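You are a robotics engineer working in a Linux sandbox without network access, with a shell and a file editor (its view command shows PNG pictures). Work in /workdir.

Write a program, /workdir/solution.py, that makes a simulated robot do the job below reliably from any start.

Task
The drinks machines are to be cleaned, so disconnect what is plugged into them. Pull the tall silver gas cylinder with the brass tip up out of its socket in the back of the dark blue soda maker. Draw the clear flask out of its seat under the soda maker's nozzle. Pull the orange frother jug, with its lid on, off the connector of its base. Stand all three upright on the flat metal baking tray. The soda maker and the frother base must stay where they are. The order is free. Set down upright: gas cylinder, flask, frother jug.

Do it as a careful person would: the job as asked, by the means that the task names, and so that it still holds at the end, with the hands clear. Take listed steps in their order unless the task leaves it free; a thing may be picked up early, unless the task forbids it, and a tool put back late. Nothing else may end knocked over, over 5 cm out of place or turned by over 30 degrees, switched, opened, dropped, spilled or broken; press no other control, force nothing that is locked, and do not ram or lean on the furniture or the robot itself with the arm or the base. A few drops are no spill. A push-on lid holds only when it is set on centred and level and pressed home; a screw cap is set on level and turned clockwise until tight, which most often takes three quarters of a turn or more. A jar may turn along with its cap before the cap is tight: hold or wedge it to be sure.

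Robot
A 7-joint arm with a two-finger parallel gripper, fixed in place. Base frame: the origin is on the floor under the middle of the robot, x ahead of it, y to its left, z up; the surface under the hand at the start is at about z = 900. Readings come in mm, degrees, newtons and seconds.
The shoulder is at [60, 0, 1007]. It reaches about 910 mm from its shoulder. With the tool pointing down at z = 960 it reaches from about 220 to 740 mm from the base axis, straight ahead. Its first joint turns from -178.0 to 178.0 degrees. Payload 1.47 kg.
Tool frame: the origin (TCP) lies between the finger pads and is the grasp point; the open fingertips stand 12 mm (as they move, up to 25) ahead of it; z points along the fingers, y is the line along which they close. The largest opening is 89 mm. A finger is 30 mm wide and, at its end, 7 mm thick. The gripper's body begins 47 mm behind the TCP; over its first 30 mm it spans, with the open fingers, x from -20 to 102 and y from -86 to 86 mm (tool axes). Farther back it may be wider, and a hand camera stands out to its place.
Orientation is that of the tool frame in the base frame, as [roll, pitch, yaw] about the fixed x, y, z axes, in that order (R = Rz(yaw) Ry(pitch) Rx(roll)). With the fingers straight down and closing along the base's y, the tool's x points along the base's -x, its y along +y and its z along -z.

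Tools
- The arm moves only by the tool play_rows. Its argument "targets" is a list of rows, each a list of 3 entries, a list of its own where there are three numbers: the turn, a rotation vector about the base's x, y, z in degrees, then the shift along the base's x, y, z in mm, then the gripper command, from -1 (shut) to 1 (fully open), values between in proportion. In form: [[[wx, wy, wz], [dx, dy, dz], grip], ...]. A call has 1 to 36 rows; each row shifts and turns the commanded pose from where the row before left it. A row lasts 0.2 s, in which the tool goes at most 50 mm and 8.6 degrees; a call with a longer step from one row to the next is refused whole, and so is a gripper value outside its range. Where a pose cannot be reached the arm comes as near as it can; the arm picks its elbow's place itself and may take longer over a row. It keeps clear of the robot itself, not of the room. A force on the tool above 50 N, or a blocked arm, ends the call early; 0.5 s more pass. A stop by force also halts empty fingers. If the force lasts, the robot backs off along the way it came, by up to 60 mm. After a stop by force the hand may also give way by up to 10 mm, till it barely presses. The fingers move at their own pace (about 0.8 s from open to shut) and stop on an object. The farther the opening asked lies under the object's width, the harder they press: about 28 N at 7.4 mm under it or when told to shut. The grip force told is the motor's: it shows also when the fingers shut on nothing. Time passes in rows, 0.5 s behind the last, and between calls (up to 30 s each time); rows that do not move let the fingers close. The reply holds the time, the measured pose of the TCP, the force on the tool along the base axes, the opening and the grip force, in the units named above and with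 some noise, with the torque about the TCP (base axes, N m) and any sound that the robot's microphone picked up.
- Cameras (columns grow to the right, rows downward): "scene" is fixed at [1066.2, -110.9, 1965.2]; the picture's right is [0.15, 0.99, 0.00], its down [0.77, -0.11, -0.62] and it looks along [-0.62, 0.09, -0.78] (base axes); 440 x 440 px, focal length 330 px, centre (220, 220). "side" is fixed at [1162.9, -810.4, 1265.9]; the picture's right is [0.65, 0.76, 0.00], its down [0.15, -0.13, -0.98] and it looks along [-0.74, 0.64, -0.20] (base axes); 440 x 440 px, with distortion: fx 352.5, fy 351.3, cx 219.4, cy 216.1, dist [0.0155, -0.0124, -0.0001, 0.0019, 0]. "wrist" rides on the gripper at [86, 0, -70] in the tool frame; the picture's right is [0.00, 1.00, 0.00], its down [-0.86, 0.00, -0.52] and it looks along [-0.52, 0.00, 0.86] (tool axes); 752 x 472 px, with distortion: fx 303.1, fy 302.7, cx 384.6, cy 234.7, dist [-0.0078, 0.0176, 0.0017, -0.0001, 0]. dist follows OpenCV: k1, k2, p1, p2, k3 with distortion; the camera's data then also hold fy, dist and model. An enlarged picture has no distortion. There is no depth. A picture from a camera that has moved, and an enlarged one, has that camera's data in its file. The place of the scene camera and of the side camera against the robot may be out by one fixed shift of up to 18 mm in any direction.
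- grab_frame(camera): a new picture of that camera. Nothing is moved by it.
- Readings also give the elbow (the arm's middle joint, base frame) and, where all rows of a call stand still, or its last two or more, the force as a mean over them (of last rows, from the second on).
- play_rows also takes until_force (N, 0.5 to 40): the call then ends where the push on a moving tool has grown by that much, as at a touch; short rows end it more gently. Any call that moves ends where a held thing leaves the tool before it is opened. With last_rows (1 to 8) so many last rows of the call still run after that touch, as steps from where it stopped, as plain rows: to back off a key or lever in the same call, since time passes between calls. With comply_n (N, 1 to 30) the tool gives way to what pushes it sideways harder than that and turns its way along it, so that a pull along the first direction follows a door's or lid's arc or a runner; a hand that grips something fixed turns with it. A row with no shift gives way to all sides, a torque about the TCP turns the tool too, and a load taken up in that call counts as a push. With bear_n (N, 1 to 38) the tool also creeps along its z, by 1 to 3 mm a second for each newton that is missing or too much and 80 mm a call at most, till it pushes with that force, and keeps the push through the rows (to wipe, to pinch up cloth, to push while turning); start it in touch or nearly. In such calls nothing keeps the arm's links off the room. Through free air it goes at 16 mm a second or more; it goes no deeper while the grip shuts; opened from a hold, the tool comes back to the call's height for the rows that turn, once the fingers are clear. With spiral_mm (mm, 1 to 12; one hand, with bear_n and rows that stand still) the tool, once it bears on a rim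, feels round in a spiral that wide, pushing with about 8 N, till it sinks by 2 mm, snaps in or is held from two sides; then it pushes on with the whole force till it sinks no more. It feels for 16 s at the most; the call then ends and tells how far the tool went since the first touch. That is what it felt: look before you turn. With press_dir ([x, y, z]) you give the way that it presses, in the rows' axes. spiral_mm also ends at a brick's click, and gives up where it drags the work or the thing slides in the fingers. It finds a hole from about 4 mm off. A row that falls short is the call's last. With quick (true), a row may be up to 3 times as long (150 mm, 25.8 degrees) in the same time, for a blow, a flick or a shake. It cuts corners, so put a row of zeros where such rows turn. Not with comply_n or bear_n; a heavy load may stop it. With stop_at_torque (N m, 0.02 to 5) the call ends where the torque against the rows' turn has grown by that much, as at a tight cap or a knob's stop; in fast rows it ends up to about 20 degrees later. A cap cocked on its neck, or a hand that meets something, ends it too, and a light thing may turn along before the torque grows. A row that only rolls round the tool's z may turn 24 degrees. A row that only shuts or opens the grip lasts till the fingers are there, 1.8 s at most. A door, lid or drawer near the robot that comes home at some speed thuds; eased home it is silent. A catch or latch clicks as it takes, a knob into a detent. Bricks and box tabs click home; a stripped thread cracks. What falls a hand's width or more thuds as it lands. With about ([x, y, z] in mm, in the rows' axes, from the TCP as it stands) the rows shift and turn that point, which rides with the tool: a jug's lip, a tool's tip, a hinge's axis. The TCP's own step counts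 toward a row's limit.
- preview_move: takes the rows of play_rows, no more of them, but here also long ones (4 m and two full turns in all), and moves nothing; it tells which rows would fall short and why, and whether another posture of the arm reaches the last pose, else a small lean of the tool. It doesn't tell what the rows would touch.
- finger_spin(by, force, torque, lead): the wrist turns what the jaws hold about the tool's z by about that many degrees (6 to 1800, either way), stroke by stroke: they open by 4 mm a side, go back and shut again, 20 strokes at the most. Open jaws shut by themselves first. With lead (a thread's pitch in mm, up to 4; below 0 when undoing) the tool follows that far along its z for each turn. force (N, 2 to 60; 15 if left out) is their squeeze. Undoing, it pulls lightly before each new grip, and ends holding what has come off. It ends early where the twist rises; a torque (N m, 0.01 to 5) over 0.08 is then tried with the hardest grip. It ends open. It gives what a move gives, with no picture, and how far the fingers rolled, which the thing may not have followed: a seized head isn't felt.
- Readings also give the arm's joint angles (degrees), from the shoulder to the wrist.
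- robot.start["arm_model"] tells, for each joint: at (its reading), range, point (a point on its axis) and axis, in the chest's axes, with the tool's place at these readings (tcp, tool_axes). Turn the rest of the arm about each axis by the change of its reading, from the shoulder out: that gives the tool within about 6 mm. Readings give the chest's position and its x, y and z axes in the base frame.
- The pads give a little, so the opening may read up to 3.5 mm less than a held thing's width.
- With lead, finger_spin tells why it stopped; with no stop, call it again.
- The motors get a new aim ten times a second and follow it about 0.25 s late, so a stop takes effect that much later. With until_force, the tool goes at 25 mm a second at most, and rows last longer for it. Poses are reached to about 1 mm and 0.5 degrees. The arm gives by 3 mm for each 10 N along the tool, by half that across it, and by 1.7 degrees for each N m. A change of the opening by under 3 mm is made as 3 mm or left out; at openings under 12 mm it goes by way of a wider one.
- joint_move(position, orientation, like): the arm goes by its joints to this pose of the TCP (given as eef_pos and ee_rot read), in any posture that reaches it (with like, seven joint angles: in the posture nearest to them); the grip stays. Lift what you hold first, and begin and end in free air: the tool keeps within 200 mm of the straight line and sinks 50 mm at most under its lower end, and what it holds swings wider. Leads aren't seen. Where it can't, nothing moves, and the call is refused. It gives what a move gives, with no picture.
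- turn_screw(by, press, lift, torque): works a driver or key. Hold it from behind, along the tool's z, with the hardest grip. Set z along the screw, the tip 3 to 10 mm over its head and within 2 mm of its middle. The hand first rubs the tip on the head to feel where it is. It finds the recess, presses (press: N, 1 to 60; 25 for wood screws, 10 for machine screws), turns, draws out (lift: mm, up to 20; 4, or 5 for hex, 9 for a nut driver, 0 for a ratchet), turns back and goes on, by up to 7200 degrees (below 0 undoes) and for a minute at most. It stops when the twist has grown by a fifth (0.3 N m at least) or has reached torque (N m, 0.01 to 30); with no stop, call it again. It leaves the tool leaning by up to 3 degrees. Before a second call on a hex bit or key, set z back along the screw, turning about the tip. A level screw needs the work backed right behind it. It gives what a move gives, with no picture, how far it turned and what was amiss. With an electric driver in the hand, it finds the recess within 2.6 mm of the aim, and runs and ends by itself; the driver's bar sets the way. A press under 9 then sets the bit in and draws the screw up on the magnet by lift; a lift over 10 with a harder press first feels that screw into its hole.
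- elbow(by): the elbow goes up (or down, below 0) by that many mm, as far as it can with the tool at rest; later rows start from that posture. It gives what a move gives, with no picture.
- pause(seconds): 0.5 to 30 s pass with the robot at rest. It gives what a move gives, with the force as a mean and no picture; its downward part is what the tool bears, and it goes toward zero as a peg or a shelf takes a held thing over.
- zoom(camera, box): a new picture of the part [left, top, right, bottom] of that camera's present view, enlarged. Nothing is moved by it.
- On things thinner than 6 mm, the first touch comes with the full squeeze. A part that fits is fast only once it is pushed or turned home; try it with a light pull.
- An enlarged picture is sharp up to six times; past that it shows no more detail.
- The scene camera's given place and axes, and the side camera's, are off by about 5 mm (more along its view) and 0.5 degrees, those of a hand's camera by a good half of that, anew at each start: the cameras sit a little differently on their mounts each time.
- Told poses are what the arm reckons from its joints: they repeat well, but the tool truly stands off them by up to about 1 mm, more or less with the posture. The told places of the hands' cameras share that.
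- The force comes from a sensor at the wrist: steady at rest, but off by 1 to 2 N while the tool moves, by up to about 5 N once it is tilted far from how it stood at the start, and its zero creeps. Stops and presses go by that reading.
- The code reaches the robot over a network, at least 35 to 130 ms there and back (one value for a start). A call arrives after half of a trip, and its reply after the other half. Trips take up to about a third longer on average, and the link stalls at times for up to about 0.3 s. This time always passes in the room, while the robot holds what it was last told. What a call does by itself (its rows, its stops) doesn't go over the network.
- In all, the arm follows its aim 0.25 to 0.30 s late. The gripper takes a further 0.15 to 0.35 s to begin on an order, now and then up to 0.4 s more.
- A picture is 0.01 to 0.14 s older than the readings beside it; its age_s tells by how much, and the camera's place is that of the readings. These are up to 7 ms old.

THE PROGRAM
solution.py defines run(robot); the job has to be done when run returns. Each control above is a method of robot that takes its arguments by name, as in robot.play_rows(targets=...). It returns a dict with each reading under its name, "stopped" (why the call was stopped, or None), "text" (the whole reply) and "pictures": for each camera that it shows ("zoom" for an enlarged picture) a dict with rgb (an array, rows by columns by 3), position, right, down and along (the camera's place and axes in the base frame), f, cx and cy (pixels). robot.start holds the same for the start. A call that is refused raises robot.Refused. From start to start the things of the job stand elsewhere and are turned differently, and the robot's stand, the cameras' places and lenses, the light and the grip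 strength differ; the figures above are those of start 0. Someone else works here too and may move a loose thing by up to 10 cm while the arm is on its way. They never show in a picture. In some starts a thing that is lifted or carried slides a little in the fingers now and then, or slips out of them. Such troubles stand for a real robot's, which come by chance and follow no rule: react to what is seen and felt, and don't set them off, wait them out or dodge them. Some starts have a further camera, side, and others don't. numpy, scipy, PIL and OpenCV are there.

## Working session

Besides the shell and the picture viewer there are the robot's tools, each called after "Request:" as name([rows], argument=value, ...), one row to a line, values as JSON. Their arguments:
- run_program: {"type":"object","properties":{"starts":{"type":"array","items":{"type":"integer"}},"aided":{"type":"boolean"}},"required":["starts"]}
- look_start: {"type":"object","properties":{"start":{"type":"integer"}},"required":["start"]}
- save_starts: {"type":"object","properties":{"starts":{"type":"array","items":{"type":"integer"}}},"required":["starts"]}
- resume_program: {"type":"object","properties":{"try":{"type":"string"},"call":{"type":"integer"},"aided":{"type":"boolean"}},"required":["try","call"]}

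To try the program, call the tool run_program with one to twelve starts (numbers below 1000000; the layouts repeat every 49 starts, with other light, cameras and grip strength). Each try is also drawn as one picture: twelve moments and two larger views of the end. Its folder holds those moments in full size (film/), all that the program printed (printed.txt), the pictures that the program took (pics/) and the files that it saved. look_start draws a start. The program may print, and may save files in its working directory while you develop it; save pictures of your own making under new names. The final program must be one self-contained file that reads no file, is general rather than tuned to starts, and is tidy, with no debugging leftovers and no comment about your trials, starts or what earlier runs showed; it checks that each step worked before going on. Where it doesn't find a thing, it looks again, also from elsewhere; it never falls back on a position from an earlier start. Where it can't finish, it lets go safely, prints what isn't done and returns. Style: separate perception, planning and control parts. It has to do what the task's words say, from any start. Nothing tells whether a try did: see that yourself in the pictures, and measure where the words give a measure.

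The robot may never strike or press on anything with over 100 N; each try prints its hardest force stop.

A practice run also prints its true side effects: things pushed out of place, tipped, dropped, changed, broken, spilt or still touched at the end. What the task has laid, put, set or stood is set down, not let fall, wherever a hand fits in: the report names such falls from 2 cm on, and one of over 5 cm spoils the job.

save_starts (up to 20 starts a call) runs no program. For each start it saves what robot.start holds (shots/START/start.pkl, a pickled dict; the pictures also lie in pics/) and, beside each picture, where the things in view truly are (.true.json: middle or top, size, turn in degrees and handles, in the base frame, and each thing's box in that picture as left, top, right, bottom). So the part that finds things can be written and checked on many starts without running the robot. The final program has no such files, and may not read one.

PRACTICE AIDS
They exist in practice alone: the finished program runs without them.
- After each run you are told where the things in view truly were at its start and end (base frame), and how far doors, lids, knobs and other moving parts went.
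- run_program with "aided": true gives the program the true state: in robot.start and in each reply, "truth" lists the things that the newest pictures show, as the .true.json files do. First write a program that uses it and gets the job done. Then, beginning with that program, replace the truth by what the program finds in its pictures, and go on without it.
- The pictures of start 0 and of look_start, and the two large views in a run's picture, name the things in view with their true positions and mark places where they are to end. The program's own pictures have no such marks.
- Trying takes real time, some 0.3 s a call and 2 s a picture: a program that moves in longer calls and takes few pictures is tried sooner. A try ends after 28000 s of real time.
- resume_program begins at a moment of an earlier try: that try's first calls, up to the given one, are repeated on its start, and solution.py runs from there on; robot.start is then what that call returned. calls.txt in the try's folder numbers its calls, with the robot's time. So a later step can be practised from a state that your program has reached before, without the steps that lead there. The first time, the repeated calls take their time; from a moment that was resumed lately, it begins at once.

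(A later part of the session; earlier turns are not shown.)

```bash
cd /workdir && cat dev/src/d_ctl.py
```

```text
# =============================================================================
# Control
# =============================================================================

FREE_PACE, LEG_PACE, FINE_PACE, TOUCH_PACE, ROLL_PACE = 44.0, 18.0, 5.0, 3.5, 2.0
BUMP = 6.0


class Setback(Exception):
    """A step didn't go as planned."""


class Driver:
    """The robot's readings and its plain motions."""

    FULL_OPENING, ELBOW_SHORTFALL = 89.0, 4.0

    def __init__(self, robot):
        self.robot, self.grip = robot, 1.0
        self._read(robot.start)

    def _read(self, reply):
        self.q, self.pos = np.array(reply["joint angles"]), np.array(reply["eef_pos"])
        self.rot = Rotation.from_euler("xyz", reply["ee_rot"], degrees=True).as_matrix()
        self.force, self.width = np.array(reply["ft_force"]), reply["gripper_width"]
        return reply.get("stopped")

    def _call(self, control, **arguments):
        try:
            return self._read(getattr(self.robot, control)(**arguments))
        except self.robot.Refused as refusal:
            raise Setback(refusal) from None

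    def move(self, move, pace, **feel):
        """Makes a straight move, eased in and out, or an elbow swing. Tells why it was stopped, if it was."""
        if move[6]:
            return self._call("elbow", by=float(move[6] + np.sign(move[6]) * self.ELBOW_SHORTFALL))
        count = max(2, int(np.ceil(1.35 * move_length(move * [1, 1, 1, 1.4, 1.4, 1.4, 1]) / pace)))
        times = (np.arange(count) + 0.5) / count
        shares = np.minimum(1, 4 * np.minimum(times, 1 - times))
        for part in np.array_split(shares / shares.sum(), 1 + (count - 1) // 36):
            rows = [[(share * move[3:6]).tolist(), (share * move[:3]).tolist(), self.grip] for share in part]
            stopped = self._call("play_rows", targets=rows, **feel)
            if stopped:
                return stopped
        return None

    def fingers(self, opening):
        self.grip = 2 * opening / self.FULL_OPENING - 1
        self._call("play_rows", targets=3 * [[[0, 0, 0], [0, 0, 0], self.grip]])

    def steady_force(self):
        self._call("pause", seconds=0.5)
        return self.force

    def picture(self, camera):
        return self.robot.grab_frame(camera=camera)["pictures"][camera]


@dataclass
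class Load:
    """A thing in the hand: how it was grasped, what it came from, and the ways back there and away from there."""

    grasp: Work
    source: Thing
    taken_at: np.ndarray
    way_off: list
    trail: list
    weight: float = 0.0
    attempts: int = 0
    carry: Plan = None

    @property
    def name(self):
        return self.grasp.thing.name

    def thing_at(self, pos, rot):
        """The thing as it is held with the tool at this pose, if it hasn't slid."""
        turned = self.grasp.thing.moved(0 * UP, bearing(rot[:, 1]) - bearing(self.grasp.rot[:, 1]))
        return turned.moved(pos - following(self.grasp, self.grasp.thing, turned).pos)


class Job:
    """Takes one step after another, each chosen by what is known of the things at that moment."""

    BODIES = (Thing("tray", 0, 0), Thing("citrus press", 0, 0), Thing("soda maker", 0, 0, seated=("flask", "gas cylinder")),
              Thing("frother base", 0, 0, seated=("frother jug",)))
    STEPS, TRIES, DELIVERIES, LOOKS = 100, 8, 14, 5

    def __init__(self, robot):
        self.driver, self.arm, self.rng = Driver(robot), Arm(robot.start), np.random.default_rng(0)
        self.tracker, self.planner = Tracker(), Planner(self.arm, self.rng)
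        self.load, self.way_out, self.sought = None, [], list(self.BODIES)
        self.tries, self.looks, self.viewpoints, self.checked = Counter(), Counter(), [], False
        self.cameras = sorted(robot.start["pictures"])
        self.search([self.view(camera, robot.start["pictures"][camera]) for camera in self.cameras])

    def run(self):
        for _ in range(self.STEPS):
            try:
                if not self.step():
                    break
            except Setback as setback:
                print(f"Setback: {setback}.")
        self.let_go_safely()
        left = [name for name in HOLDS if not self.is_done(name)]
        print(f"Not done: {', '.join(left)} not stood on the tray." if left else "All three things stand on the tray.")

    def step(self):
        """Does what comes next. False when nothing is left that can be done."""
        self.get_clear()
        due = [name for name in HOLDS if self.tracker.holder(name) and not self.is_done(name) and self.tries[name] < self.TRIES]
        due.sort(key=lambda name: (not self.on_tray(name), self.tries[name] // 2))
        if self.load:
            self.deliver()
        elif self.sought:
            self.look_around()
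        elif "tray" not in self.tracker.things:
            return False
        elif due and not self.tracker.close_views["tray"] and self.looks["tray"] < self.LOOKS:
            self.make_sure("tray")
        elif due and (self.on_tray(due[0]) or not self.tracker.well_known(due[0])):
            self.make_sure(due[0])
        elif due:
            self.fetch(due[0])
        elif not self.checked:
            self.checked = True
            self.inspect("tray")
        else:
            return False
        return True

    def on_tray(self, name):
        things = self.tracker.things
        return name in things and "tray" in things and floor_left(things["tray"], things[name]).min() > -3

    def is_done(self, name):
        """Whether a thing has been seen from close by standing on the tray."""
        return self.on_tray(name) and self.tracker.close_views[name] > 0

    def obstacles(self):
        return self.tracker.members(without="tray")

    def hand(self):
        return loaded_hand(self.load.grasp) if self.load else hand_spheres(max(self.driver.width, 20))

    # Looking

    def view(self, camera, picture=None):
        return View(camera, picture or self.driver.picture(camera), self.arm.bulk(self.driver.q, self.hand()))

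    def load_view(self):
        """A view from the hand in which the load isn't taken for a part of the robot."""
        view = View("wrist", self.driver.picture("wrist"), self.arm.bulk(self.driver.q, hand_spheres(self.load.grasp.hold.width)))
        view.correct(self.tracker.errors["wrist"])
        return view

    def search(self, views):
        self.sought = [thing for thing in self.sought if not self.tracker.find(thing, views)]
        self.take_in(views)

    def take_in(self, views):
        """Updates what is known from the views, and gives the names of the things that have been moved."""
        moved = [name for view in views for name in self.tracker.update(view)]
        self.planner.blocks = surroundings(self.arm, self.tracker.things, self.sought)
        return moved

    def watch(self, cameras=("scene", "wrist")):
        return self.take_in([self.view(camera) for camera in cameras])

    def look_at(self, target, distances, blind=()):
        """Brings the hand camera to a new place from which it sees the target."""
        things, hand = self.obstacles(), self.hand()
        goals = self.planner.looks(target, distances, blind, things, hand, self.viewpoints[-2:])
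        plan = self.planner.plan(self.driver.q, goals, things, hand)
        if not plan:
            raise Setback("no way to a place to look from")
        self.travel(plan)
        self.viewpoints.append(self.driver.pos + self.driver.rot @ CAMERA_PLACE)

    def inspect(self, name):
        middle = {"soda maker": (-55, 0, 200), "frother base": (0, 0, 70), "gas cylinder": (0, 0, 150)}.get(name, (0, 0, 60))
        thing = self.tracker.things[name]
        handle_behind = [thing.yaw] if "frother jug" in (name, *thing.seated) else []
        self.look_at(thing.place(middle), (290, 470), handle_behind)

    def make_sure(self, name):
        """Takes a close look at a thing or its machine; what several looks don't bear out is sought anew."""
        self.looks[name] += 1
        if self.looks[name] % self.LOOKS:
            self.inspect(self.tracker.holder(name).name)
        else:
            self.tries[name] += 3
            self.sought.append(self.tracker.holder(name))

    def look_around(self):
        """Looks from another place for the things that are sought, and gives them up after some such looks."""
        self.looks["counter"] += 1
        if self.looks["counter"] > self.LOOKS:
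            print(f"Not found: {', '.join(thing.name for thing in self.sought)}.")
            self.sought = []
        elif self.sought[0].name in SEATS:
            self.look_at(np.r_[self.sought[0].origin[:2], TABLE + 80], (380, 600))
        else:
            self.look_at(np.array([520, (-350, 350, 0)[self.looks["counter"] % 3], TABLE + 100]), (450, 750))
        self.search([self.view(camera) for camera in self.cameras])
        if not self.sought:
            self.looks["counter"] = 0

    # Moving

    def go(self, stop, pace, guard=None):
        """Moves to a stop, and checks that the hand got there and still has what it held."""
        driver = self.driver
        move = moves_through(driver.pos, driver.rot, [stop])[0]
        feel = {"until_force": guard} if guard else {}
        stopped = driver.move(move, pace, **feel) if stop.rise or move_length(move) > 3 else None
        if stopped and self.load:
            driver.fingers(0)
        self.check_load()
        if stopped:
            raise Setback(stopped.split(";")[0])
        if move_length(move_between(driver.pos, driver.rot, stop.pos, stop.rot)) > 15:
            raise Setback("the arm fell short of a pose")

    def go_on(self, stop, pace, guard=None):
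        """Moves to a stop, and notes the way back for the load."""
        if self.load:
            self.load.trail.append(Stop(self.driver.pos, self.driver.rot, -stop.rise))
        self.go(stop, pace, guard)

    def shifted(self, shift):
        return Stop(self.driver.pos + shift, self.driver.rot, 0)

    def still_free(self, plan):
        return self.planner.still_free(self.driver.q, plan, self.obstacles(), self.hand())

    def travel(self, plan):
        """Follows a plan's way through free room, checking at each stop that the rest can still be made, and looks at its end."""
        while plan.way:
            if not self.still_free(plan):
                raise Setback("the planned way is no longer free")
            stop, plan = plan.way[0], plan._replace(way=plan.way[1:])
            self.go_on(stop, FREE_PACE)
        self.watch_still()

    def watch_still(self):
        moved = self.watch()
        if moved:
            raise Setback(f"the {moved[0]} has been moved")

    def go_in(self, stop, pace):
        """Makes a leg toward the work, and keeps its beginning as a stop of the way out."""
        if move_length(move_between(self.driver.pos, self.driver.rot, stop.pos, stop.rot)) > 4:
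            self.way_out.insert(0, self.shifted(0))
            self.go(stop, pace, BUMP)
            self.watch_still()

    def get_clear(self):
        """Leaves the work by its way out, and draws away from whatever is still too near."""
        while self.way_out:
            self.go(self.way_out.pop(0), LEG_PACE, BUMP)
        space = self.planner.free_space(self.obstacles(), self.hand())
        doubts = [self.tracker.doubt(name) for name in ("citrus press", "soda maker") if name in self.tracker.things]
        if space.clearance(self.driver.q)[0] < min(MARGIN - 5 + 2 * max(doubts, default=10), 35):
            self.go(self.shifted(self.planner.escape(self.driver.q, space)), LEG_PACE, BUMP)

    # Taking and setting down

    def check_load(self):
        """Notes it when the fingers have shut on nothing: over its place the load is back there, else it is sought."""
        if not self.load or self.driver.width > 5:
            return
        load, self.load = self.load, None
        self.driver.fingers(load.grasp.opening)
        if np.linalg.norm((self.driver.pos - load.taken_at)[:2]) < 15:
            self.tracker.relocate(load.source)
            self.way_out = list(load.way_off)
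        else:
            self.sought.append(load.thing_at(self.driver.pos, self.driver.rot))
        raise Setback(f"the {load.name} slipped out of the fingers")

    def fetch(self, name):
        """Takes a thing off its place and brings it out into free room."""
        source, others = self.tracker.holder(name), [thing for thing in self.obstacles() if thing.name != name]
        self.tries[name] += 1
        self.looks[name], self.checked, self.planner.variety = 0, False, max(1, self.tries[name] - 1)
        plans = self.planner.transfer(self.driver.q, source.member(name), self.tracker.things["tray"], others)
        if not plans:
            raise Setback(f"no way found to bring the {name} to the tray")
        plan, carry = plans
        self.driver.fingers(plan.work.opening)
        self.travel(plan)
        for leg, pace in zip(plan.legs, (LEG_PACE, LEG_PACE, FINE_PACE)):
            now = self.tracker.holder(name)
            if np.linalg.norm(following(plan.work, source, now).pos - plan.work.pos) > 10 or abs(now.yaw - source.yaw) > 5:
                raise Setback(f"the {name} isn't where it was taken to be")
            self.go_in(following(leg, source, now), pace)
        self.grip(plan.work._replace(pos=self.driver.pos, rot=self.driver.rot, thing=now.member(name)))
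        self.load.carry = carry
        self.draw_out([following(leg, source, now) for leg in plan.legs[LEGS_IN:]])

    def grip(self, grasp):
        name, unloaded = grasp.thing.name, self.driver.steady_force()
        self.driver.fingers(0)
        if not -7 < self.driver.width - grasp.hold.width < 5:
            self.driver.fingers(grasp.opening)
            self.tracker.relocate(self.tracker.holder(name))
            raise Setback(f"the fingers didn't close on the {name}")
        self.load, self.way_out = Load(grasp, self.tracker.holder(name), grasp.pos, self.way_out, [], unloaded[2]), []
        self.tracker.take(name)

    def draw_out(self, legs):
        """Lifts the load off its seat and takes it out along the legs; what snags is put back."""
        load, expected = self.load, WEIGHTS[self.load.name]
        self.way_out = list(legs)
        try:
            sunk = self.flask_sunk()
            self.go_on(self.way_out.pop(0), FINE_PACE, min(38, expected + 7 * self.tries[load.name]))
            load.weight -= self.driver.steady_force()[2]
            if load.weight > 1.5 * expected + 3:
                raise Setback(f"more than the {load.name} hangs on the hand")
            if load.weight < 0.5 * expected:
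                raise Setback(f"the {load.name} hasn't come off its seat")
            if self.flask_sunk() - sunk > LIFTS["flask"] - FLASK_RIM - 2:
                raise Setback("the flask has slid down too far to clear its seat")
            self.go_on(self.way_out.pop(0), LEG_PACE, BUMP)
            self.go_on(self.way_out.pop(0), LEG_PACE)
        except Setback:
            if self.load:
                self.put_back()
            raise

    def put_back(self):
        """Takes the load back the way it came and lets go of it there."""
        load, trail = self.load, self.load.trail[::-1]
        try:
            for stop in trail[:-1]:
                self.go(stop, LEG_PACE, BUMP)
        finally:
            if self.load:
                self.lower(self.driver.pos[2] - load.taken_at[2] + 5)
                self.release(load.way_off)
                self.tracker.relocate(load.source)

    def lower(self, depth):
        """Lowers the load, by `depth` at most, till what is under it bears its weight. Tells whether that happened."""
        driver, bottom = self.driver, self.driver.pos[2] - depth
        hanging, borne = driver.steady_force()[2], 0.0
        for _ in range(30):
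            if borne > min(self.load.weight, WEIGHTS[self.load.name]) + 1 or driver.pos[2] < bottom + 1:
                break
            if borne < 0.5 and not driver.move(shift_by(UP * (bottom - driver.pos[2])), TOUCH_PACE, until_force=2.5):
                return False
            driver.move(shift_by(-0.8 * UP), TOUCH_PACE)
            borne = driver.steady_force()[2] - hanging
        return borne > 0.5

    def release(self, way_out):
        self.driver.fingers(self.load.grasp.opening)
        self.load, self.way_out = None, list(way_out)

    def flask_sunk(self):
        """How low a held flask seems to sit in the fingers. It is too light for a snag at its foot to be felt in time."""
        if self.load.name != "flask" or self.tries["flask"] > self.TRIES - 3:
            return 0
        return self.load_view().sunk(self.load.thing_at(self.driver.pos, self.driver.rot))

    def check_hang(self, degrees, mm):
        """Looks how the jug, which only its handle holds, hangs in the fingers; if it has swung it is taken as it now is."""
        driver, grasp = self.driver, self.load.grasp
        if grasp.thing.name != "frother jug":
            return
        before = self.load.thing_at(driver.pos, driver.rot)
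        jug, point, lean, rating = self.load_view().hang(before, grasp.hold.point, heading(bearing(driver.rot[:, 2])))
        if rating > Tracker.FAIR and (abs(lean - grasp.lean) > degrees or np.linalg.norm((jug.origin - before.origin)[:2]) > mm):
            hold = grasp.hold._replace(point=point)
            self.load.grasp = grasp._replace(pos=driver.pos, rot=driver.rot, hold=hold, thing=jug, lean=lean)
            raise Setback("the frother jug has swung in the fingers")

    def deliver(self):
        """Carries the load to the tray and stands it there, or takes it back after several attempts."""
        load, tray = self.load, self.tracker.things["tray"]
        plan, load.carry = load.carry, None
        load.attempts += 1
        if load.attempts > self.DELIVERIES:
            self.tries[load.name] += 3
            return self.put_back()
        if not plan or not self.still_free(plan) or floor_left(tray, plan.work.thing).min() < 12:
            self.planner.variety = max(1, load.attempts - 1)
            plan = self.planner.carry(self.driver.q, load.grasp, tray, self.obstacles())
        if not plan:
            raise Setback(f"no way found to bring the {load.name} to the tray")
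        self.travel(plan)
        self.check_hang(18, 30)
        for leg in plan.legs[:LEGS_IN - 1]:
            self.go_in(leg, LEG_PACE)
        self.set_down(plan)

    def set_down(self, plan):
        """Lowers the load onto the tray, rolls it upright there if it leans, and lets go."""
        load, arc = self.load, righting(plan.work)
        self.way_out.insert(0, self.shifted(0))
        touched = self.lower(self.driver.pos[2] - plan.work.pos[2] - arc[0, 2] + 8)
        self.check_load()
        if not touched:
            raise Setback(f"the {load.name} didn't touch down on the tray's floor")
        self.roll_upright(arc)
        self.check_hang(24, 50)
        self.watch_still()
        thing = replace(load.thing_at(self.driver.pos, self.driver.rot), foot=TABLE + TRAY_FLOOR)
        if floor_left(self.tracker.things["tray"], thing).min() < 3:
            raise Setback("the tray isn't where it was taken to be")
        lift = self.driver.pos - plan.work.pos
        self.release([leg._replace(pos=leg.pos + lift) for leg in plan.legs[LEGS_IN:]])
        self.tracker.put(thing, 7, 8)
        self.get_clear()
        self.watch()

    def roll_upright(self, arc):
        """Draws a leaning load along its arc. Where that is nearly level, the rim is pressed down lest it slide along."""
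        end = self.driver.pos - arc[0] + 4 * UP
        for shift, place in zip(np.diff(arc, axis=0), arc[1:]):
            if -shift[2] > 0.35 * np.linalg.norm(shift):
                self.go(Stop(end + place, self.driver.rot, 0), TOUCH_PACE, 25)
            elif stopped := self.driver.move(shift_by(shift), ROLL_PACE, bear_n=15, press_dir=[0, 0, -1]):
                raise Setback(stopped.split(";")[0])
        self.load.grasp = self.load.grasp._replace(lean=0.0)

    def let_go_safely(self):
        for _ in range(4):
            try:
                self.get_clear()
                if self.load:
                    self.put_back()
                return self.get_clear()
            except Setback as setback:
                print(f"Setback: {setback}.")


def run(robot):
    Job(robot).run()
```

```bash
cd /workdir && cat dev/src/a_head.py && cat dev/peek.py && cat dev/sum.sh && cat dev/creep.py
```

```text
"""Takes the gas cylinder, the flask and the frother jug off their machines and stands them on the baking tray.

The file has four parts: what the things look like, perception, planning and control.
Lengths are in mm, angles in degrees, forces in newtons, all in the robot's base frame.
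"""
from collections import Counter, deque, namedtuple
from dataclasses import dataclass, replace
from functools import cache, cached_property
from itertools import islice, product
from operator import attrgetter

import cv2
import numpy as np
from scipy.spatial import ConvexHull
from scipy.spatial.transform import Rotation

TABLE = 900.0
UP = np.array([0.0, 0.0, 1.0])


def heading(deg):
    """Level unit vector(s) at an angle from the base's x."""
    angle = np.radians(deg)
    return np.stack([np.cos(angle), np.sin(angle), np.zeros_like(angle)], axis=-1)


def bearing(vector):
    return np.degrees(np.arctan2(vector[..., 1], vector[..., 0]))


def wrapped(deg):
    return (deg + 180) % 360 - 180


def turn(vector_deg):
    return Rotation.from_rotvec(vector_deg, degrees=True).as_matrix()


def turn_between(a, b):
    """Rotation vector (base axes) that takes orientation a to b."""
    m = b @ np.swapaxes(a, -1, -2)
    axis = m[..., (2, 0, 1), (1, 2, 0)] - m[..., (1, 2, 0), (2, 0, 1)]
    sine = np.sqrt((axis * axis).sum(axis=-1, keepdims=True)) + 1e-12
    return axis / sine * np.degrees(np.arctan2(sine, np.einsum("...ii", m)[..., None] - 1))


# =============================================================================
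# The things: solid parts in each thing's own frame (u ahead, v to its left, z up from its foot)
# =============================================================================

Box = namedtuple("Box", "u half_widths z corner bevel colour")
Round = namedtuple("Round", "u v profile colour")
Rod = namedtuple("Rod", "start end radius colour")

# A part without a colour is room to keep out of, not something to be seen.
SHAPES = {
    "soda maker": [
        Box((-163, 55), (62, 62), (0, 2), 0.5, 0.5, "black"),
        Box((-163, 55), (62, 62), (0, 20), 8, 7, "dark blue"),
        Box((-83, -53), (36, 36), (20, 350), 7, 7, "wood"),
        Box((-52, 42), (40, 40), (272, 325), 10, 10, "dark blue"),
        Box((-52, 43), (40, 40), (266, 272), 1, 1, None),
        Round(0, 0, ((325, 15.5), (331, 15.5)), "white"),
        Round(0, 0, ((266, 24), (272, 24)), "black"),
        Rod((42, -25, 290), (67, -25, 290), 4.5, "metal"),
        Rod((42, 25, 290), (67, 25, 290), 4.5, "metal"),
        Rod((70, -22, 290), (70, 22, 290), 4.5, "metal"),
        Round(-123, 0, ((20, 38), (60, 38)), "dark blue")],
    "gas cylinder": [
        Round(0, 0, ((0, 30), (80, 30)), "metal"),
        Round(0, 0, ((80, 30), (200, 30)), "dark blue"),
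        Round(0, 0, ((200, 30), (241, 30), (275, 12)), "metal"),
        Round(0, 0, ((275, 12), (285, 12)), "metal"),
        Round(0, 0, ((285, 11), (305, 11)), "brass")],
    "flask": [
        Round(0, 0, ((0, 36), (5, 40), (141, 40), (193, 21)), "clear"),
        Round(0, 0, ((193, 21), (215, 21)), "clear")],
    "frother jug": [
        Round(0, 0, ((0, 45.5), (124, 46)), "orange"),
        Round(0, 0, ((124, 42), (127, 42)), "smoked"),
        Round(0, 0, ((130, 10), (147, 10)), "black"),
        Rod((82, 0, 42), (82, 0, 102), 4.5, "black"),
        Rod((46, 0, 108), (76, 0, 108), 4.5, "black"),
        Rod((46, 0, 36), (76, 0, 36), 4.5, "black")],
    "frother base": [
        Round(0, 0, ((0, 57), (19, 57), (23, 54)), "orange"),
        Round(0, 0, ((23, 52), (24, 52)), "black")],
    "tray": [
        Box((-135, 135), (195, 195), (16, 18), 20, 1, "hollow"),
        Box((-122, 122), (182, 182), (1.5, 2.5), 10, 0.5, "metal")],
    "citrus press": [
        Box((-113, 113), (62, 82), (11, 17), 33, 2, "green"),
        Round(-77, 0, ((20, 12), (330, 12)), "metal"),
        Box((-95, -32), (15, 15), (151, 172), 4, 4, "green"),
        Box((-99, 37), (27, 27), (330, 390), 10, 10, "green"),
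        Round(15, 0, ((313, 8), (430, 8)), "metal"),
        Round(15, 0, ((287, 45), (313, 20)), "metal"),
        Round(15, 0, ((150, 35), (183, 54)), "metal"),
        Rod((-35, 25, 360), (-35, 50, 360), 7, "metal"),
        Rod((-36, 50, 360), (-60, 50, 535), 6, "metal"),
        Rod((-60, 50, 535), (-75, 50, 630), 12, "wood")]}

# Where a thing sits in its machine's frame.
SEATS = {"gas cylinder": (-123, 0, 20), "flask": (0, 0, 20), "frother jug": (0, 0, 24)}
TRAY_FLOOR, TRAY_HALF = 3.0, np.array([122.0, 182.0])
# The dark line round the flask, and the height of the rim of its seat.
FILL_LINE, FLASK_RIM = 130 * UP + 40 * heading(np.arange(0, 360, 3)), 6.0


@dataclass(frozen=True)
class Thing:
    name: str
    x: float
    y: float
    yaw: float = 0.0
    foot: float = TABLE
    seated: tuple = ()

    @property
    def origin(self):
        return np.array([self.x, self.y, self.foot])

    def place(self, local):
        """Points of the thing's own frame in the base frame."""
        return np.asarray(local, float) @ turn(UP * self.yaw).T + self.origin

    def local(self, points):
        return (points - self.origin) @ turn(UP * self.yaw)

    def members(self):
        """The thing itself and what sits in it."""
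        return [self.member(name) for name in (self.name, *self.seated)]

    def member(self, name):
        if name == self.name:
            return replace(self, seated=())
        x, y, foot = self.place(SEATS[name])
        return Thing(name, x, y, self.yaw, foot)

    def moved(self, shift, spin=0.0):
        return replace(self, x=self.x + shift[0], y=self.y + shift[1], foot=self.foot + shift[2], yaw=self.yaw + spin)

    def held(self, point, at):
        """The thing shifted so that a point of its own frame lies at a place."""
        return self.moved(at - self.place(point))


class Leaning:
    """A thing that has swung about a pivot, its top toward a level direction."""

    def __init__(self, thing, pivot, toward, lean):
        self.name, self.seated, self.upright = thing.name, thing.seated, thing
        self.pivot, self.axes = pivot, turn(lean * np.cross(UP, toward))

    def place(self, local):
        return (self.upright.place(local) - self.pivot) @ self.axes.T + self.pivot

    def local(self, points):
        return self.upright.local((points - self.pivot) @ self.axes + self.pivot)


def foot_radius(thing):
    return SHAPES[thing.name][0].profile[0][1]
import numpy as np
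from scipy.spatial.transform import Rotation
from PIL import Image
def run(robot):
    s = robot.start
    print({k: s.get(k) for k in ('clock','eef_pos','ee_rot','ft_force','torque','gripper_width','gripper_force','stopped','joint angles')})
    print([l for l in s['text'].split('\n') if 'sound' in l.lower() or 'heard' in l.lower()])
    rot = Rotation.from_euler('xyz', s['ee_rot'], degrees=True).as_matrix()
    print('tool z', rot[:,2].round(2), 'tool x', rot[:,0].round(2))
    for cam in ('wrist','scene'):
        o = robot.grab_frame(camera=cam)
        for t in o.get('truth', []):
            if any(k in t['name'] for k in ('flask','cylinder','frother jug')):
                print(cam, t['name'], t['centre'], 'in tool', ((np.array(t['centre'])-s['eef_pos'])@rot).round(1), 'tilt', t.get('tilt'), 'yaw', t.get('yaw'))
#!/bin/bash
for d in /workdir/runs/$1_start*; do echo "######## $d"; grep -E "^== (put|look|inspect|fetch)|Setback|CHOSEN None|END|All three|Not done|Not found|TRUTH|MOVED|PERTURB|MISSING|Trace|Error|DEV|FIND.*False|heard|sound|SUNK" $d/printed.txt | cut -c1-${2:-150} | sed 's/ *$//; s/== inspect /i:/; s/== fetch /F:/; s/ \[[0-9]*s\]//' | tr '\n' ';' ; echo; grep -E "HELD|== grip" $d/printed.txt | grep -A1 grip | grep HELD | cut -c8-40 | tr '\n' ';'; echo; done
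import re,glob,sys
name=sys.argv[1] if len(sys.argv)>1 else 'flask'
pat=sys.argv[2] if len(sys.argv)>2 else '0[12]*'
for f in sorted(glob.glob(f'runs/{pat}_start*/printed.txt')):
    L=open(f).read().split('\n');cur=None;ch=''
    for i,l in enumerate(L):
        if l.startswith('== fetch'): cur=l
        if 'CHOSEN' in l: ch=l
        if l.startswith('== grip') and cur and name in cur:
            W=[];H=[]
            for m in L[i+1:]:
                if m.startswith('== fetch') or m.startswith('== inspect'): break
                w=re.search(r' w ([\d.]+) ([\d.]+)',m)
                if w:
                    if float(w[2])>10: W.append(float(w[1]))
                    elif W: break
                h=re.search(r'HELD \[(.*?)\] tilt (\S+)',m)
                if h: H.append([int(float(x)) for x in h[1].split()]+[h[2]])
            c=re.search(r"(az\S+ p\S+ o\S+ c\d+)",ch)
            if W: print(f.split('/')[1],c and c[1],'w',W[0],min(W),'|',H[0] if H else '',H[-1] if H else '')
```

```bash
cd /workdir && ls runs | tail -30 && ls runs/038_start53 runs/038_start53/pics | head -80 && cat runs/038_start53/printed.txt | cut -c1-260 | sed -n 1,200p | tail -130
```

```text
028_start32
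028_start33
028_start34
028_start35
028_start36
028_start37
028_start38
028_start39
029_start32
029_start33
029_start34
029_start39
030_start33
031_start33
032_start33
033_start33
034_start33
035_start33
036_start32
037_start34
038_start0
038_start12
038_start14
038_start21
038_start3
038_start32
038_start33
038_start5
038_start53
038_start9
runs/038_start53:
calls.txt
data.pkl
film
film.png
pics
printed.txt
solution.py

runs/038_start53/pics:
000_scene.json
000_scene.png
000_side.json
000_side.png
000_wrist.json
000_wrist.png
007_scene.json
007_scene.png
008_wrist.json
008_wrist.png
012_scene.json
012_scene.png
013_wrist.json
013_wrist.png
019_scene.json
019_scene.png
020_wrist.json
020_wrist.png
022_scene.json
022_scene.png
023_wrist.json
023_wrist.png
025_scene.json
025_scene.png
026_wrist.json
026_wrist.png
039_scene.json
039_scene.png
040_wrist.json
040_wrist.png
041_wrist.json
041_wrist.png
044_scene.json
044_scene.png
045_wrist.json
045_wrist.png
055_wrist.json
055_wrist.png
056_scene.json
056_scene.png
057_wrist.json
057_wrist.png
063_scene.json
063_scene.png
064_wrist.json
064_wrist.png
071_scene.json
071_scene.png
072_wrist.json
072_wrist.png
074_scene.json
074_scene.png
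075_wrist.json
075_wrist.png
077_scene.json
077_scene.png
078_wrist.json
078_wrist.png
081_wrist.json
081_wrist.png
084_wrist.json
084_wrist.png
092_scene.json
092_scene.png
093_wrist.json
093_wrist.png
094_scene.json
094_scene.png
095_side.json
095_side.png
   HANG lean 13 spin 7 z 85 off [16. 12. -9.] r0.58 0.7s
   HELD [ 23. -57. -23.] tilt 11 yaw 108
   see scene  2124 | tray 1.3/-0.0/d1 ress 1.8/1.2/d1 aker 0.9/0.5/d1 h0.79
   see wrist  3124 | tray 1.2/-0.0/d1 ress 1.7/1.2/d1 aker 0.8/0.5/d1 h0.79
 #48 rows3 [0 0 0] [0 0 0]  t130.2 [487.5, -465.4, 996.6] F [-0.3, -0.3, -1.3] T [-0.03, 0.02, -0.01] w 25.9 0.0  
 #49 rows4 [-30 -19  23] [1 1 0]  t132.4 [458.8, -485.1, 1019.5] F [0.0, -0.1, 0.0] T [-0.03, 0.0, -0.01] w 25.9 0.0  
 #50 rows2 [-1  0  0] [ 0 -1  0]  t133.5 [457.8, -485.1, 1018.9] F [-0.2, 0.0, 0.1] T [-0.05, -0.01, -0.02] w 25.9 0.1  
 #51 rows3 [-21   2  19] [0 0 0]  t135.2 [437.5, -482.1, 1037.4] F [-0.1, 0.2, -0.1] T [-0.06, -0.02, -0.04] w 25.9 0.1  
   see scene  31240 | tray 1.3/-0.0/d1 ress 1.8/1.2/d1 aker 0.8/0.5/d1  jug 5.8/-0.2/d4 h0.79
   see wrist  41241 | tray 1.2/-0.0/d1 ress 1.5/1.2/d1 aker 0.9/0.5/d1  jug 1.9/-0.4/d2 h0.79
== fetch flask [425s]
  PLAN 22 goals mm [ 520.  297. 1020.] az29 p10 o88.5 c100 4s
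  PLAN 28 goals mmm [ 570. -378. 1003.] az-41 p10 o88.5 c31 2s
  PLAN 18 goals mm [ 520.  297. 1020.] az4 p10 o88.5 c100 2s
  PLAN 19 goals mmm [ 570. -347. 1003.] az-36 p10 o88.5 c56 2s
  PLAN 13 goals mmm [ 520.  297. 1020.] az-11 p10 o88.5 c100 2s
  PLAN 15 goals mm [ 570. -347. 1003.] az-41 p10 o88.5 c56 1s
  CHOSEN ('[ 520.  297. 1020.] az-11 p10 o88.5 c100', 435, '[ 570. -347. 1003.] az-41 p10 o88.5 c56', 314) 24s
 #54 rows3 [0 0 0] [0 0 0]  t156.8 [437.2, -482.4, 1037.3] F [0.1, -0.2, 0.0] T [-0.03, 0.01, 0.01] w 88.0 0.2  
 #55 rows18 [-156  232  119] [-50  76 -40]  t161.1 [281.7, -250.6, 1156.7] F [0.3, 0.0, -0.3] T [0.01, 0.06, -0.01] w 88.0 0.0  
 #56 rows18 [  47  544 -108] [  9 -81  51]  t165.4 [328.8, 293.7, 1048.3] F [-0.2, 0.0, 0.1] T [-0.02, 0.01, -0.01] w 88.0 0.0  
 #57 rows8 [132  13  -3] [ 33 -17 -19]  t167.8 [461.2, 306.9, 1045.2] F [-0.2, 0.2, 0.3] T [-0.02, 0.07, -0.05] w 88.0 0.0  
   see scene  41241 | tray 1.3/-0.0/d1 ress 1.5/1.2/d1 aker 0.9/0.5/d1  jug 2.0/-0.5/d2 h0.79
   see wrist  41341 | tray 1.1/-0.0/d1 ress 1.3/1.2/d1 aker 1.0/0.4/d1  jug 1.4/-0.5/d2 h0.79
 #60 rows3 [ 20  -2 -18] [0 0 0]  t170.4 [481.7, 304.6, 1026.8] F [-0.1, 0.1, 0.4] T [-0.03, 0.07, -0.04] w 88.0 0.2  
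   see scene  41341 | tray 1.2/-0.1/d1 ress 1.2/1.2/d1 aker 1.0/0.4/d1  jug 1.5/-0.5/d1 h0.79
   see wrist  41341 | tray 1.1/-0.1/d1 ress 1.2/1.2/d1 aker 1.0/0.4/d1  jug 1.5/-0.5/d1 h0.79
 #63 rows11 [38 -7 -7] [0 0 0]  t174.2 [519.0, 297.7, 1021.3] F [0.0, 0.0, 0.3] T [-0.01, 0.05, -0.04] w 88.0 0.1  
   see scene  41341 | tray 1.2/-0.1/d1 ress 1.2/1.2/d1 aker 1.0/0.4/d1  jug 1.5/-0.6/d1 h0.79
   see wrist  41341 | tray 1.2/-0.1/d1 ress 1.2/1.2/d1 aker 1.0/0.4/d1  jug 1.5/-0.6/d1 h0.79
== grip [520s]
 #66 pause  t176.1 [518.8, 297.7, 1021.2] F [-0.2, 0.3, 0.3] T [-0.02, 0.05, -0.06] w 88.0 0.1  
 #67 rows3 [0 0 0] [0 0 0]  t177.9 [519.5, 297.5, 1021.2] F [0.8, 0.5, 2.6] T [-0.04, 0.08, -0.05] w 77.6 27.4  
   HELD [ 2. -0.  7.] tilt 0 yaw -65
   SUNK -1 true -0
 #69 rows6 [ 0  0 19] [0 0 0]  t179.9 [518.9, 297.1, 1039.3] F [-0.2, 0.2, -0.9] T [-0.01, 0.07, -0.05] w 77.6 27.3  
 #70 pause  t181.0 [518.9, 297.1, 1039.1] F [-0.2, 0.1, -0.9] T [-0.01, 0.08, -0.04] w 77.6 27.3  
   HELD [ 2. -1.  7.] tilt 0 yaw -65
   SUNK 0 true -0
 #72 rows11 [   3 -137    1] [  0   0 -18]  t187.3 [521.7, 159.8, 1039.9] F [0.2, 0.2, -1.2] T [0.0, 0.05, -0.07] w 75.5 24.9  
 #73 rows11 [-70   3 119] [ 0  0 15]  t190.3 [452.3, 163.0, 1158.6] F [0.1, 0.0, 0.1] T [-0.02, 0.05, -0.04] w 66.4 0.1 STOP stopped in row 11: the held thing left the tool; the commanded pose is now the measured one ['heard: thud']
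 #74 rows3 [0 0 0] [0 0 0]  t191.6 [452.3, 163.0, 1158.7] F [0.0, 0.0, 0.3] T [-0.01, 0.06, -0.03] w 0.0 21.9  
 #75 rows3 [0 0 0] [0 0 0]  t193.8 [452.3, 163.0, 1158.7] F [0.0, -0.1, 0.2] T [-0.01, 0.05, -0.02] w 88.0 0.0  
Setback: the flask slipped out of the fingers.
== look_around [576s]
  PLAN 35 goals m  0s
 #76 rows30 [-138   61   75] [-117   41  121]  t200.8 [314.2, 223.4, 1233.2] F [0.2, -0.7, -0.3] T [0.08, 0.02, 0.01] w 88.0 0.1  
   see scene  41341 | tray 1.2/-0.1/d1 ress 1.1/1.2/d1 aker 1.0/0.4/d1  jug 1.6/-0.6/d1 h0.79
   see wrist  41441 | tray 1.2/-0.1/d1 ress 0.7/1.1/d1 aker 0.8/0.4/d0  jug 1.2/-0.4/d1 h0.79
  FIND flask False None
   see scene  41441 | tray 1.2/-0.1/d1 ress 0.7/1.1/d1 aker 0.8/0.4/d0  jug 1.3/-0.5/d1 h0.79
   see side  41441 | tray 1.2/-0.1/d1 ress 0.7/1.1/d1 aker 0.8/0.4/d0  jug 1.3/-0.4/d1 h0.79
   see wrist  41541 | tray 1.2/-0.1/d1 ress 0.6/1.1/d1 aker 0.7/0.4/d0  jug 1.3/-0.4/d1 h0.79
== look_around [608s]
  PLAN 45 goals m  0s
 #82 rows5 [37 59 42] [  2   3 -26]  t205.8 [351.7, 283.3, 1274.7] F [0.1, -0.4, -0.4] T [0.06, 0.01, 0.0] w 88.0 0.2  
   see scene  41541 | tray 1.2/-0.1/d1 ress 0.6/1.1/d1 aker 0.7/0.4/d0  jug 1.4/-0.4/d1 h0.79
   see wrist  41641 | tray 1.3/-0.1/d1 ress 0.6/1.1/d1 aker 0.7/0.4/d0  jug 1.4/-0.4/d1 h0.79
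  FIND flask True Thing(name='flask', x=np.float64(541.1780362414099), y=np.float64(128.23603429870195), yaw=np.float64(13.0), foot=np.float64(900.0), seated=())
   see scene  416410 | tray 1.3/-0.1/d1 ress 0.6/1.1/d1 aker 0.7/0.4/d0  jug 1.4/-0.4/d1 lask 57.6/0.0/d37 h0.79
   see side  416410 | tray 1.3/-0.1/d1 ress 0.6/1.1/d1 aker 0.7/0.4/d0  jug 1.5/-0.4/d1 lask 57.6/0.0/d37 h0.79
   see wrist  417410 | tray 1.3/-0.1/d1 ress 0.6/1.1/d1 aker 0.7/0.4/d0  jug 1.5/-0.4/d1 lask 55.2/0.2/d11 h0.79
== inspect flask [629s]
  PLAN 30 goals m  0s
 #88 rows9 [  62 -160 -133] [ -5 -10  51]  t211.6 [413.2, 122.8, 1141.0] F [-0.2, -0.4, -0.3] T [0.06, -0.03, 0.02] w 88.0 0.0  
   see scene  417410 | tray 1.3/-0.1/d1 ress 0.6/1.1/d1 aker 0.8/0.4/d0  jug 1.5/-0.4/d1 lask 55.2/0.2/d11 h0.79
   see wrist  417410 | tray 1.3/-0.1/d1 ress 0.5/1.0/d1 aker 0.7/0.4/d0  jug 1.5/-0.4/d1 lask 55.3/0.2/d11 h0.79
== inspect flask [644s]
  PLAN 42 goals m  1s
 #91 rows5 [-91  78 -23] [ -3 -18 -20]  t214.6 [322.9, 201.3, 1118.8] F [0.1, -0.4, 0.1] T [0.05, 0.03, 0.01] w 88.3 0.1  
   see scene  417410 | tray 1.3/-0.1/d1 ress 0.5/1.0/d1 aker 0.7/0.4/d0  jug 1.5/-0.4/d1 lask 55.3/0.2/d11 h0.79
   see wrist  418410 | tray 1.3/-0.1/d1 ress 0.5/1.0/d1 aker 0.7/0.4/d0  jug 1.5/-0.2/d1 lask 55.3/0.2/d11 h0.79
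== inspect flask [658s]
  PLAN 32 goals m  1s
 #94 rows5 [ -5 -81  98] [ 3 16 20]  t218.0 [318.8, 119.8, 1216.6] F [0.6, -0.5, -0.6] T [0.08, 0.05, 0.02] w 88.3 0.0  
   see scene  418410 | tray 1.3/-0.1/d1 ress 0.5/1.0/d1 aker 0.7/0.4/d0  jug 1.6/-0.2/d1 lask 55.3/0.2/d11 h0.79
   see wrist  429410 | tray 1.3/-0.1/d1 ress 0.4/1.0/d1 aker 0.7/0.4/d0  jug 1.5/-0.2/d1 lask 55.3/0.1/d11 h0.79
== inspect flask [674s]
  PLAN 43 goals m  0s
 #97 rows4 [ 88   2 -88] [ 0 -2  0]  t221.1 [406.8, 121.5, 1128.4] F [0.2, -0.5, -0.3] T [0.05, 0.01, 0.01] w 88.3 0.0  
   see scene  429410 | tray 1.3/-0.1/d1 ress 0.4/1.0/d1 aker 0.7/0.4/d0  jug 1.6/-0.2/d1 lask 55.3/0.1/d11 h0.79
   see wrist  429410 | tray 1.3/-0.1/d1 ress 0.4/0.9/d1 aker 0.7/0.4/d0  jug 1.5/-0.2/d1 lask 55.3/0.1/d11 h0.79
== look_around [686s]
  PLAN 31 goals m  0s
 #100 rows10 [-243 -134  121] [  2 -11  18]  t225.3 [163.1, -12.2, 1249.8] F [0.2, -0.5, -0.1] T [0.04, 0.01, 0.02] w 88.3 0.0  
   see scene  429410 | tray 1.4/-0.1/d1 ress 0.4/0.9/d1 aker 0.7/0.4/d0  jug 1.6/-0.2/d1 lask 55.3/0.1/d11 h0.79
   see wrist  429410 | tray 1.3/-0.1/d1 ress 0.3/0.9/d1 aker 0.7/0.4/d0  jug 1.5/-0.2/d1 lask 55.4/0.2/d11 h0.79
  FIND flask False Thing(name='flask', x=np.float64(542.8846780970548), y=np.float64(126.49801098080698), yaw=np.float64(13.153412966271029), foot=np.float64(900.0), seated=())
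   see scene  429410 | tray 1.4/-0.1/d1 ress 0.3/0.9/d1 aker 0.7/0.4/d0  jug 1.6/-0.3/d1 lask 55.4/0.2/d11 h0.79
   see side  429410 | tray 1.4/-0.1/d1 ress 0.3/0.9/d1 aker 0.7/0.4/d0  jug 1.6/-0.2/d1 lask 55.4/0.2/d11 h0.79
   see wrist  429410 | tray 1.3/-0.1/d1 ress 0.3/0.8/d1 aker 0.7/0.4/d0  jug 1.6/-0.2/d1 lask 55.4/0.2/d11 h0.79
== look_around [707s]
  PLAN 38 goals m  0s
 #106 rows6 [ 137   87 -105] [ 1 -3 -8]  t230.1 [300.7, 75.2, 1144.5] F [0.1, -0.3, -0.3] T [0.03, -0.02, 0.01] w 88.3 0.0  
   see scene  429410 | tray 1.4/-0.1/d1 ress 0.3/0.8/d1 aker 0.7/0.4/d0  jug 1.6/-0.3/d1 lask 55.4/0.2/d11 h0.79
   see wrist  429410 | tray 1.4/-0.1/d1 ress 0.3/0.8/d1 aker 0.7/0.4/d0  jug 1.6/-0.3/d1 lask 55.4/0.2/d11 h0.79
  FIND flask False Thing(name='flask', x=np.float64(542.8767138702384), y=np.float64(126.51151369146521), yaw=np.float64(13.15458518324248), foot=np.float64(900.0), seated=())
   see scene  429410 | tray 1.4/-0.1/d1 ress 0.3/0.8/d1 aker 0.7/0.4/d0  jug 1.6/-0.3/d1 lask 55.4/0.2/d11 h0.79
   see side  429410 | tray 1.4/-0.1/d1 ress 0.3/0.8/d1 aker 0.7/0.4/d0  jug 1.6/-0.2/d1 lask 55.4/0.2/d11 h0.79
   see wrist  429410 | tray 1.4/-0.1/d1 ress 0.3/0.8/d1 aker 0.7/0.4/d0  jug 1.6/-0.2/d1 lask 55.4/0.2/d11 h0.79
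== look_around [730s]
  PLAN 38 goals m  0s
 #112 rows6 [-43 161  39] [  0   1 -33]  t235.3 [257.4, 235.8, 1184.4] F [0.2, -0.4, -0.2] T [0.05, 0.02, 0.02] w 88.0 0.2  
   see scene  429410 | tray 1.4/-0.1/d1 ress 0.3/0.8/d1 aker 0.7/0.4/d0  jug 1.7/-0.3/d1 lask 55.4/0.2/d11 h0.79
   see wrist  429410 | tray 1.4/-0.1/d1 ress 0.3/0.8/d1 aker 0.7/0.4/d0  jug 1.7/-0.2/d1 lask 56.0/-0.2/d9 h0.79
  FIND flask False Thing(name='flask', x=np.float64(542.6630572591349), y=np.float64(127.53844110127254), yaw=np.float64(14.785423200720498), foot=np.float64(900.0), seated=())
   see scene  429410 | tray 1.4/-0.1/d1 ress 0.3/0.8/d1 aker 0.7/0.4/d0  jug 1.8/-0.2/d1 lask 56.0/-0.2/d9 h0.79
   see side  429410 | tray 1.4/-0.1/d1 ress 0.3/0.8/d1 aker 0.7/0.4/d0  jug 1.8/-0.2/d1 lask 56.0/-0.2/d9 h0.79
   see wrist  429410 | tray 1.4/-0.1/d1 ress 0.3/0.8/d1 aker 0.7/0.4/d0  jug 1.8/-0.2/d1 lask 56.0/-0.2/d9 h0.79
== look_around [754s]
  PLAN 41 goals m  0s
 #118 rows8 [ -26 -223   26] [ 0  2 41]  t240.9 [231.3, 12.1, 1209.6] F [0.2, -0.6, -0.3] T [0.05, 0.0, 0.03] w 88.3 0.1  
   see scene  429410 | tray 1.4/-0.1/d1 ress 0.3/0.8/d1 aker 0.7/0.4/d0  jug 1.8/-0.2/d1 lask 56.0/-0.2/d9 h0.79
   see wrist  439410 | tray 1.4/-0.1/d1 ress 0.4/0.8/d1 aker 0.7/0.4/d0  jug 1.8/-0.2/d1 lask 56.0/-0.2/d9 h0.79
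  FIND flask False Thing(name='flask', x=np.float64(542.7063429396335), y=np.float64(127.54028246279732), yaw=np.float64(14.803121854110117), foot=np.float64(900.0), seated=())
   see scene  439410 | tray 1.4/-0.1/d1 ress 0.4/0.8/d1 aker 0.7/0.4/d0  jug 1.9/-0.2/d1 lask 56.0/-0.2/d9 h0.79
   see side  439410 | tray 1.4/-0.1/d1 ress 0.4/0.8/d1 aker 0.7/0.4/d0  jug 1.9/-0.2/d1 lask 56.0/-0.2/d9 h0.79
   see wrist  449410 | tray 1.4/-0.1/d1 ress 0.4/0.8/d1 aker 0.7/0.4/d0  jug 1.9/-0.2/d1 lask 56.0/-0.2/d9 h0.79
== look_around [778s]
  PLAN 45 goals m  0s
 #124 rows7 [ 87 165  23] [ -1  12 -33]  t246.2 [319.0, 177.8, 1232.6] F [-0.1, -0.4, -0.6] T [0.05, -0.04, 0.0] w 88.3 0.1  
   see scene  449410 | tray 1.4/-0.1/d1 ress 0.4/0.8/d1 aker 0.7/0.4/d0  jug 1.9/-0.2/d1 lask 56.0/-0.2/d9 h0.79
   see wrist  459410 | tray 1.4/-0.1/d1 ress 0.3/0.8/d1 aker 0.7/0.4/d0  jug 1.9/-0.2/d1 lask 56.0/-0.2/d9 h0.79
  FIND flask False Thing(name='flask', x=np.float64(542.6976668284376), y=np.float64(127.53966588826309), yaw=np.float64(14.801549947530452), foot=np.float64(900.0), seated=())
   see scene  459410 | tray 1.4/-0.1/d1 ress 0.3/0.8/d0 aker 0.7/0.4/d0  jug 2.0/-0.2/d1 lask 56.0/-0.2/d9 h0.79
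   see side  459410 | tray 1.4/-0.1/d1 ress 0.3/0.8/d0 aker 0.7/0.4/d0  jug 2.0/-0.2/d1 lask 56.0/-0.2/d9 h0.79
   see wrist  469410 | tray 1.4/-0.1/d1 ress 0.3/0.8/d0 aker 0.7/0.4/d0  jug 2.0/-0.2/d1 lask 56.0/-0.2/d9 h0.79
== look_around [801s]
Not found: flask.
   see scene  469410 | tray 1.4/-0.1/d1 ress 0.3/0.8/d0 aker 0.7/0.4/d0  jug 2.0/-0.2/d1 lask 56.0/-0.2/d9 h0.79
```

```bash
cd /workdir && cp solution.py dev/solution_038_log.py && cp dev/peek.py solution.py && sed -n 64,76p runs/038_start53/calls.txt | cut -c1-200
```

```text
64 174.3 s grab_frame
65 174.4 s grab_frame
66 176.1 s pause
67 177.9 s play_rows
68 178.0 s grab_frame
69 179.9 s play_rows
70 181.0 s pause
71 181.1 s grab_frame
72 187.3 s play_rows
73 190.3 s play_rows
74 191.6 s play_rows
75 193.8 s play_rows
76 200.8 s play_rows
```

Request:
resume_program(try="038_start53", call=72, aided=true)

```text
start 53: the program ran to its end; ended at 188 s after 2 calls; force stops 0; side effects: soda flask is still touched; picture: runs/039_start53/film.png
truly, at the start (base frame, mm): gas cylinder middle [640.0, 326.0, 1073.0], turned -77.0 degrees; baking tray middle [570.0, -408.0, 909.0], turned -90.0 degrees; soda flask middle [521.0, 298.0, 1028.0], turned -77.0 degrees; frother jug middle [560.0, 522.0, 987.0], turned 90.0 degrees; soda maker middle [573.0, 310.0, 1075.0], turned -77.0 degrees; milk frother base middle [577.0, 500.0, 915.0], turned 90.0 degrees; gas key middle [521.0, 298.0, 1228.0], slid to -0.0 (shut 0.0, open 3.0); soda maker head middle [524.0, 298.0, 1197.0], slid to 0.4 (shut 0.0, open 30.0); frother lid middle [560.0, 500.0, 1057.0], turned 90.0 degrees; citrus press lever middle [472.0, -71.0, 1428.0], turned to -0.0 degrees (shut 0.0, open 105.0); citrus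 press ram middle [550.0, -120.0, 1209.0], slid to -0.0 (shut 0.0, open 85.0); lever citrus press middle [535.0, -120.0, 1095.0], turned 90.0 degrees; lettuce heart leaf middle [640.0, 85.0, 911.0], turned 90.0 degrees; salad plate middle [670.0, 85.0, 910.0], turned 90.0 degrees
truly, at the end (base frame, mm): gas cylinder middle [640.0, 326.0, 1073.0], turned -77.0 degrees; baking tray middle [570.0, -408.0, 909.0], turned -90.0 degrees; soda flask middle [522.0, 160.0, 1035.0], turned -101.0 degrees; frother jug middle [532.0, -502.0, 966.0], turned 124.0 degrees; soda maker middle [573.0, 310.0, 1075.0], turned -77.0 degrees; milk frother base middle [577.0, 500.0, 915.0], turned 90.0 degrees; lettuce heart leaf middle [640.0, 85.0, 911.0], turned 90.0 degrees; soda maker head middle [524.0, 298.0, 1197.0], slid to 0.3 (shut 0.0, open 30.0); salad plate middle [670.0, 85.0, 910.0], turned 90.0 degrees; lettuce heart leaf middle [700.0, 85.0, 912.0], turned 90.0 degrees; gas key middle [521.0, 298.0, 1228.0], slid to -0.0 (shut 0.0, open 3.0); lever citrus press middle [535.0, -120.0, 1095.0], turned 90.0 degrees; citrus press ram middle [550.0, -120.0, 1209.0], slid to -0.0 (shut 0.0, open 85.0); juice glass middle [730.0, -80.0, 945.0], turned 180.0 degrees; spinner lid middle [875.0, 270.0, 1058.0], turned 0.0 degrees; spinner basket middle [875.0, 270.0, 968.0], turned to 0.0 degrees (shut 0.0, open 360.0)
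truly, parts that move: gas key slides from 0 (shut) to 3 (open) mm: -0 at the start, -0 to -0 on the way, -0 at the end; soda maker head slides from 0 (shut) to 30 (open) mm: 0.4 at the start, 0.3 to 0.4 on the way, 0.3 at the end; citrus press lever turns from 0 (shut) to 105 (open) degrees: -0 at the start, -0 to -0 on the way, -0 at the end; citrus press ram slides from 0 (shut) to 85 (open) mm: -0 at the start, -0 to -0 on the way, -0 at the end; frother key slides from 0 (shut) to 3 (open) mm: -0 at the start, -0 to -0 on the way, -0 at the end; egg boiler switch turns from -8 (shut) to 8 (open) degrees: -8 at the start, -8 to -8 on the way, -8 at the end; cutlery top drawer slides from 0 (shut) to 414 (open) mm: 0 at the start, 0 to 0 on the way, 0 at the end; spinner basket turns from 0 (shut) to 360 (open) degrees: 0 at the start, 0 to 0 on the way, 0 at the end
{'clock': 187.3, 'eef_pos': [521.9, 159.9, 1040.0], 'ee_rot': [179.6, -79.8, -29.0], 'ft_force': [0.2, 0.2, -1.2], 'torque': [0.0, 0.05, -0.07], 'gripper_width': 75.5, 'gripper_force': 25.2, 'stopped': None, 'joint angles': [38.9, -7.3, 5.2, 139.2, -92.9, 70.5, 131.1]}
[]
tool z [ 0.86 -0.48 -0.18] tool x [ 0.15 -0.09  0.98]
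wrist gas cylinder [640.0, 326.0, 1073.0] in tool [  36.5 -202.6   15.1] tilt 0 yaw -77.0
wrist soda flask [522.0, 160.0, 1035.0] in tool [-4.9 -0.1  0.9] tilt 0 yaw -101.0
wrist frother jug [532.0, -502.0, 966.0] in tool [-14.4 571.6 341.6] tilt 0 yaw 124.0
scene gas cylinder [640.0, 326.0, 1073.0] in tool [  36.5 -202.6   15.1] tilt 0 yaw -77.0
scene soda flask [522.0, 160.0, 1035.0] in tool [-4.9 -0.1  0.9] tilt 0 yaw -101.0
scene frother jug [532.0, -502.0, 966.0] in tool [-14.4 571.6 341.6] tilt 0 yaw 124.0
```

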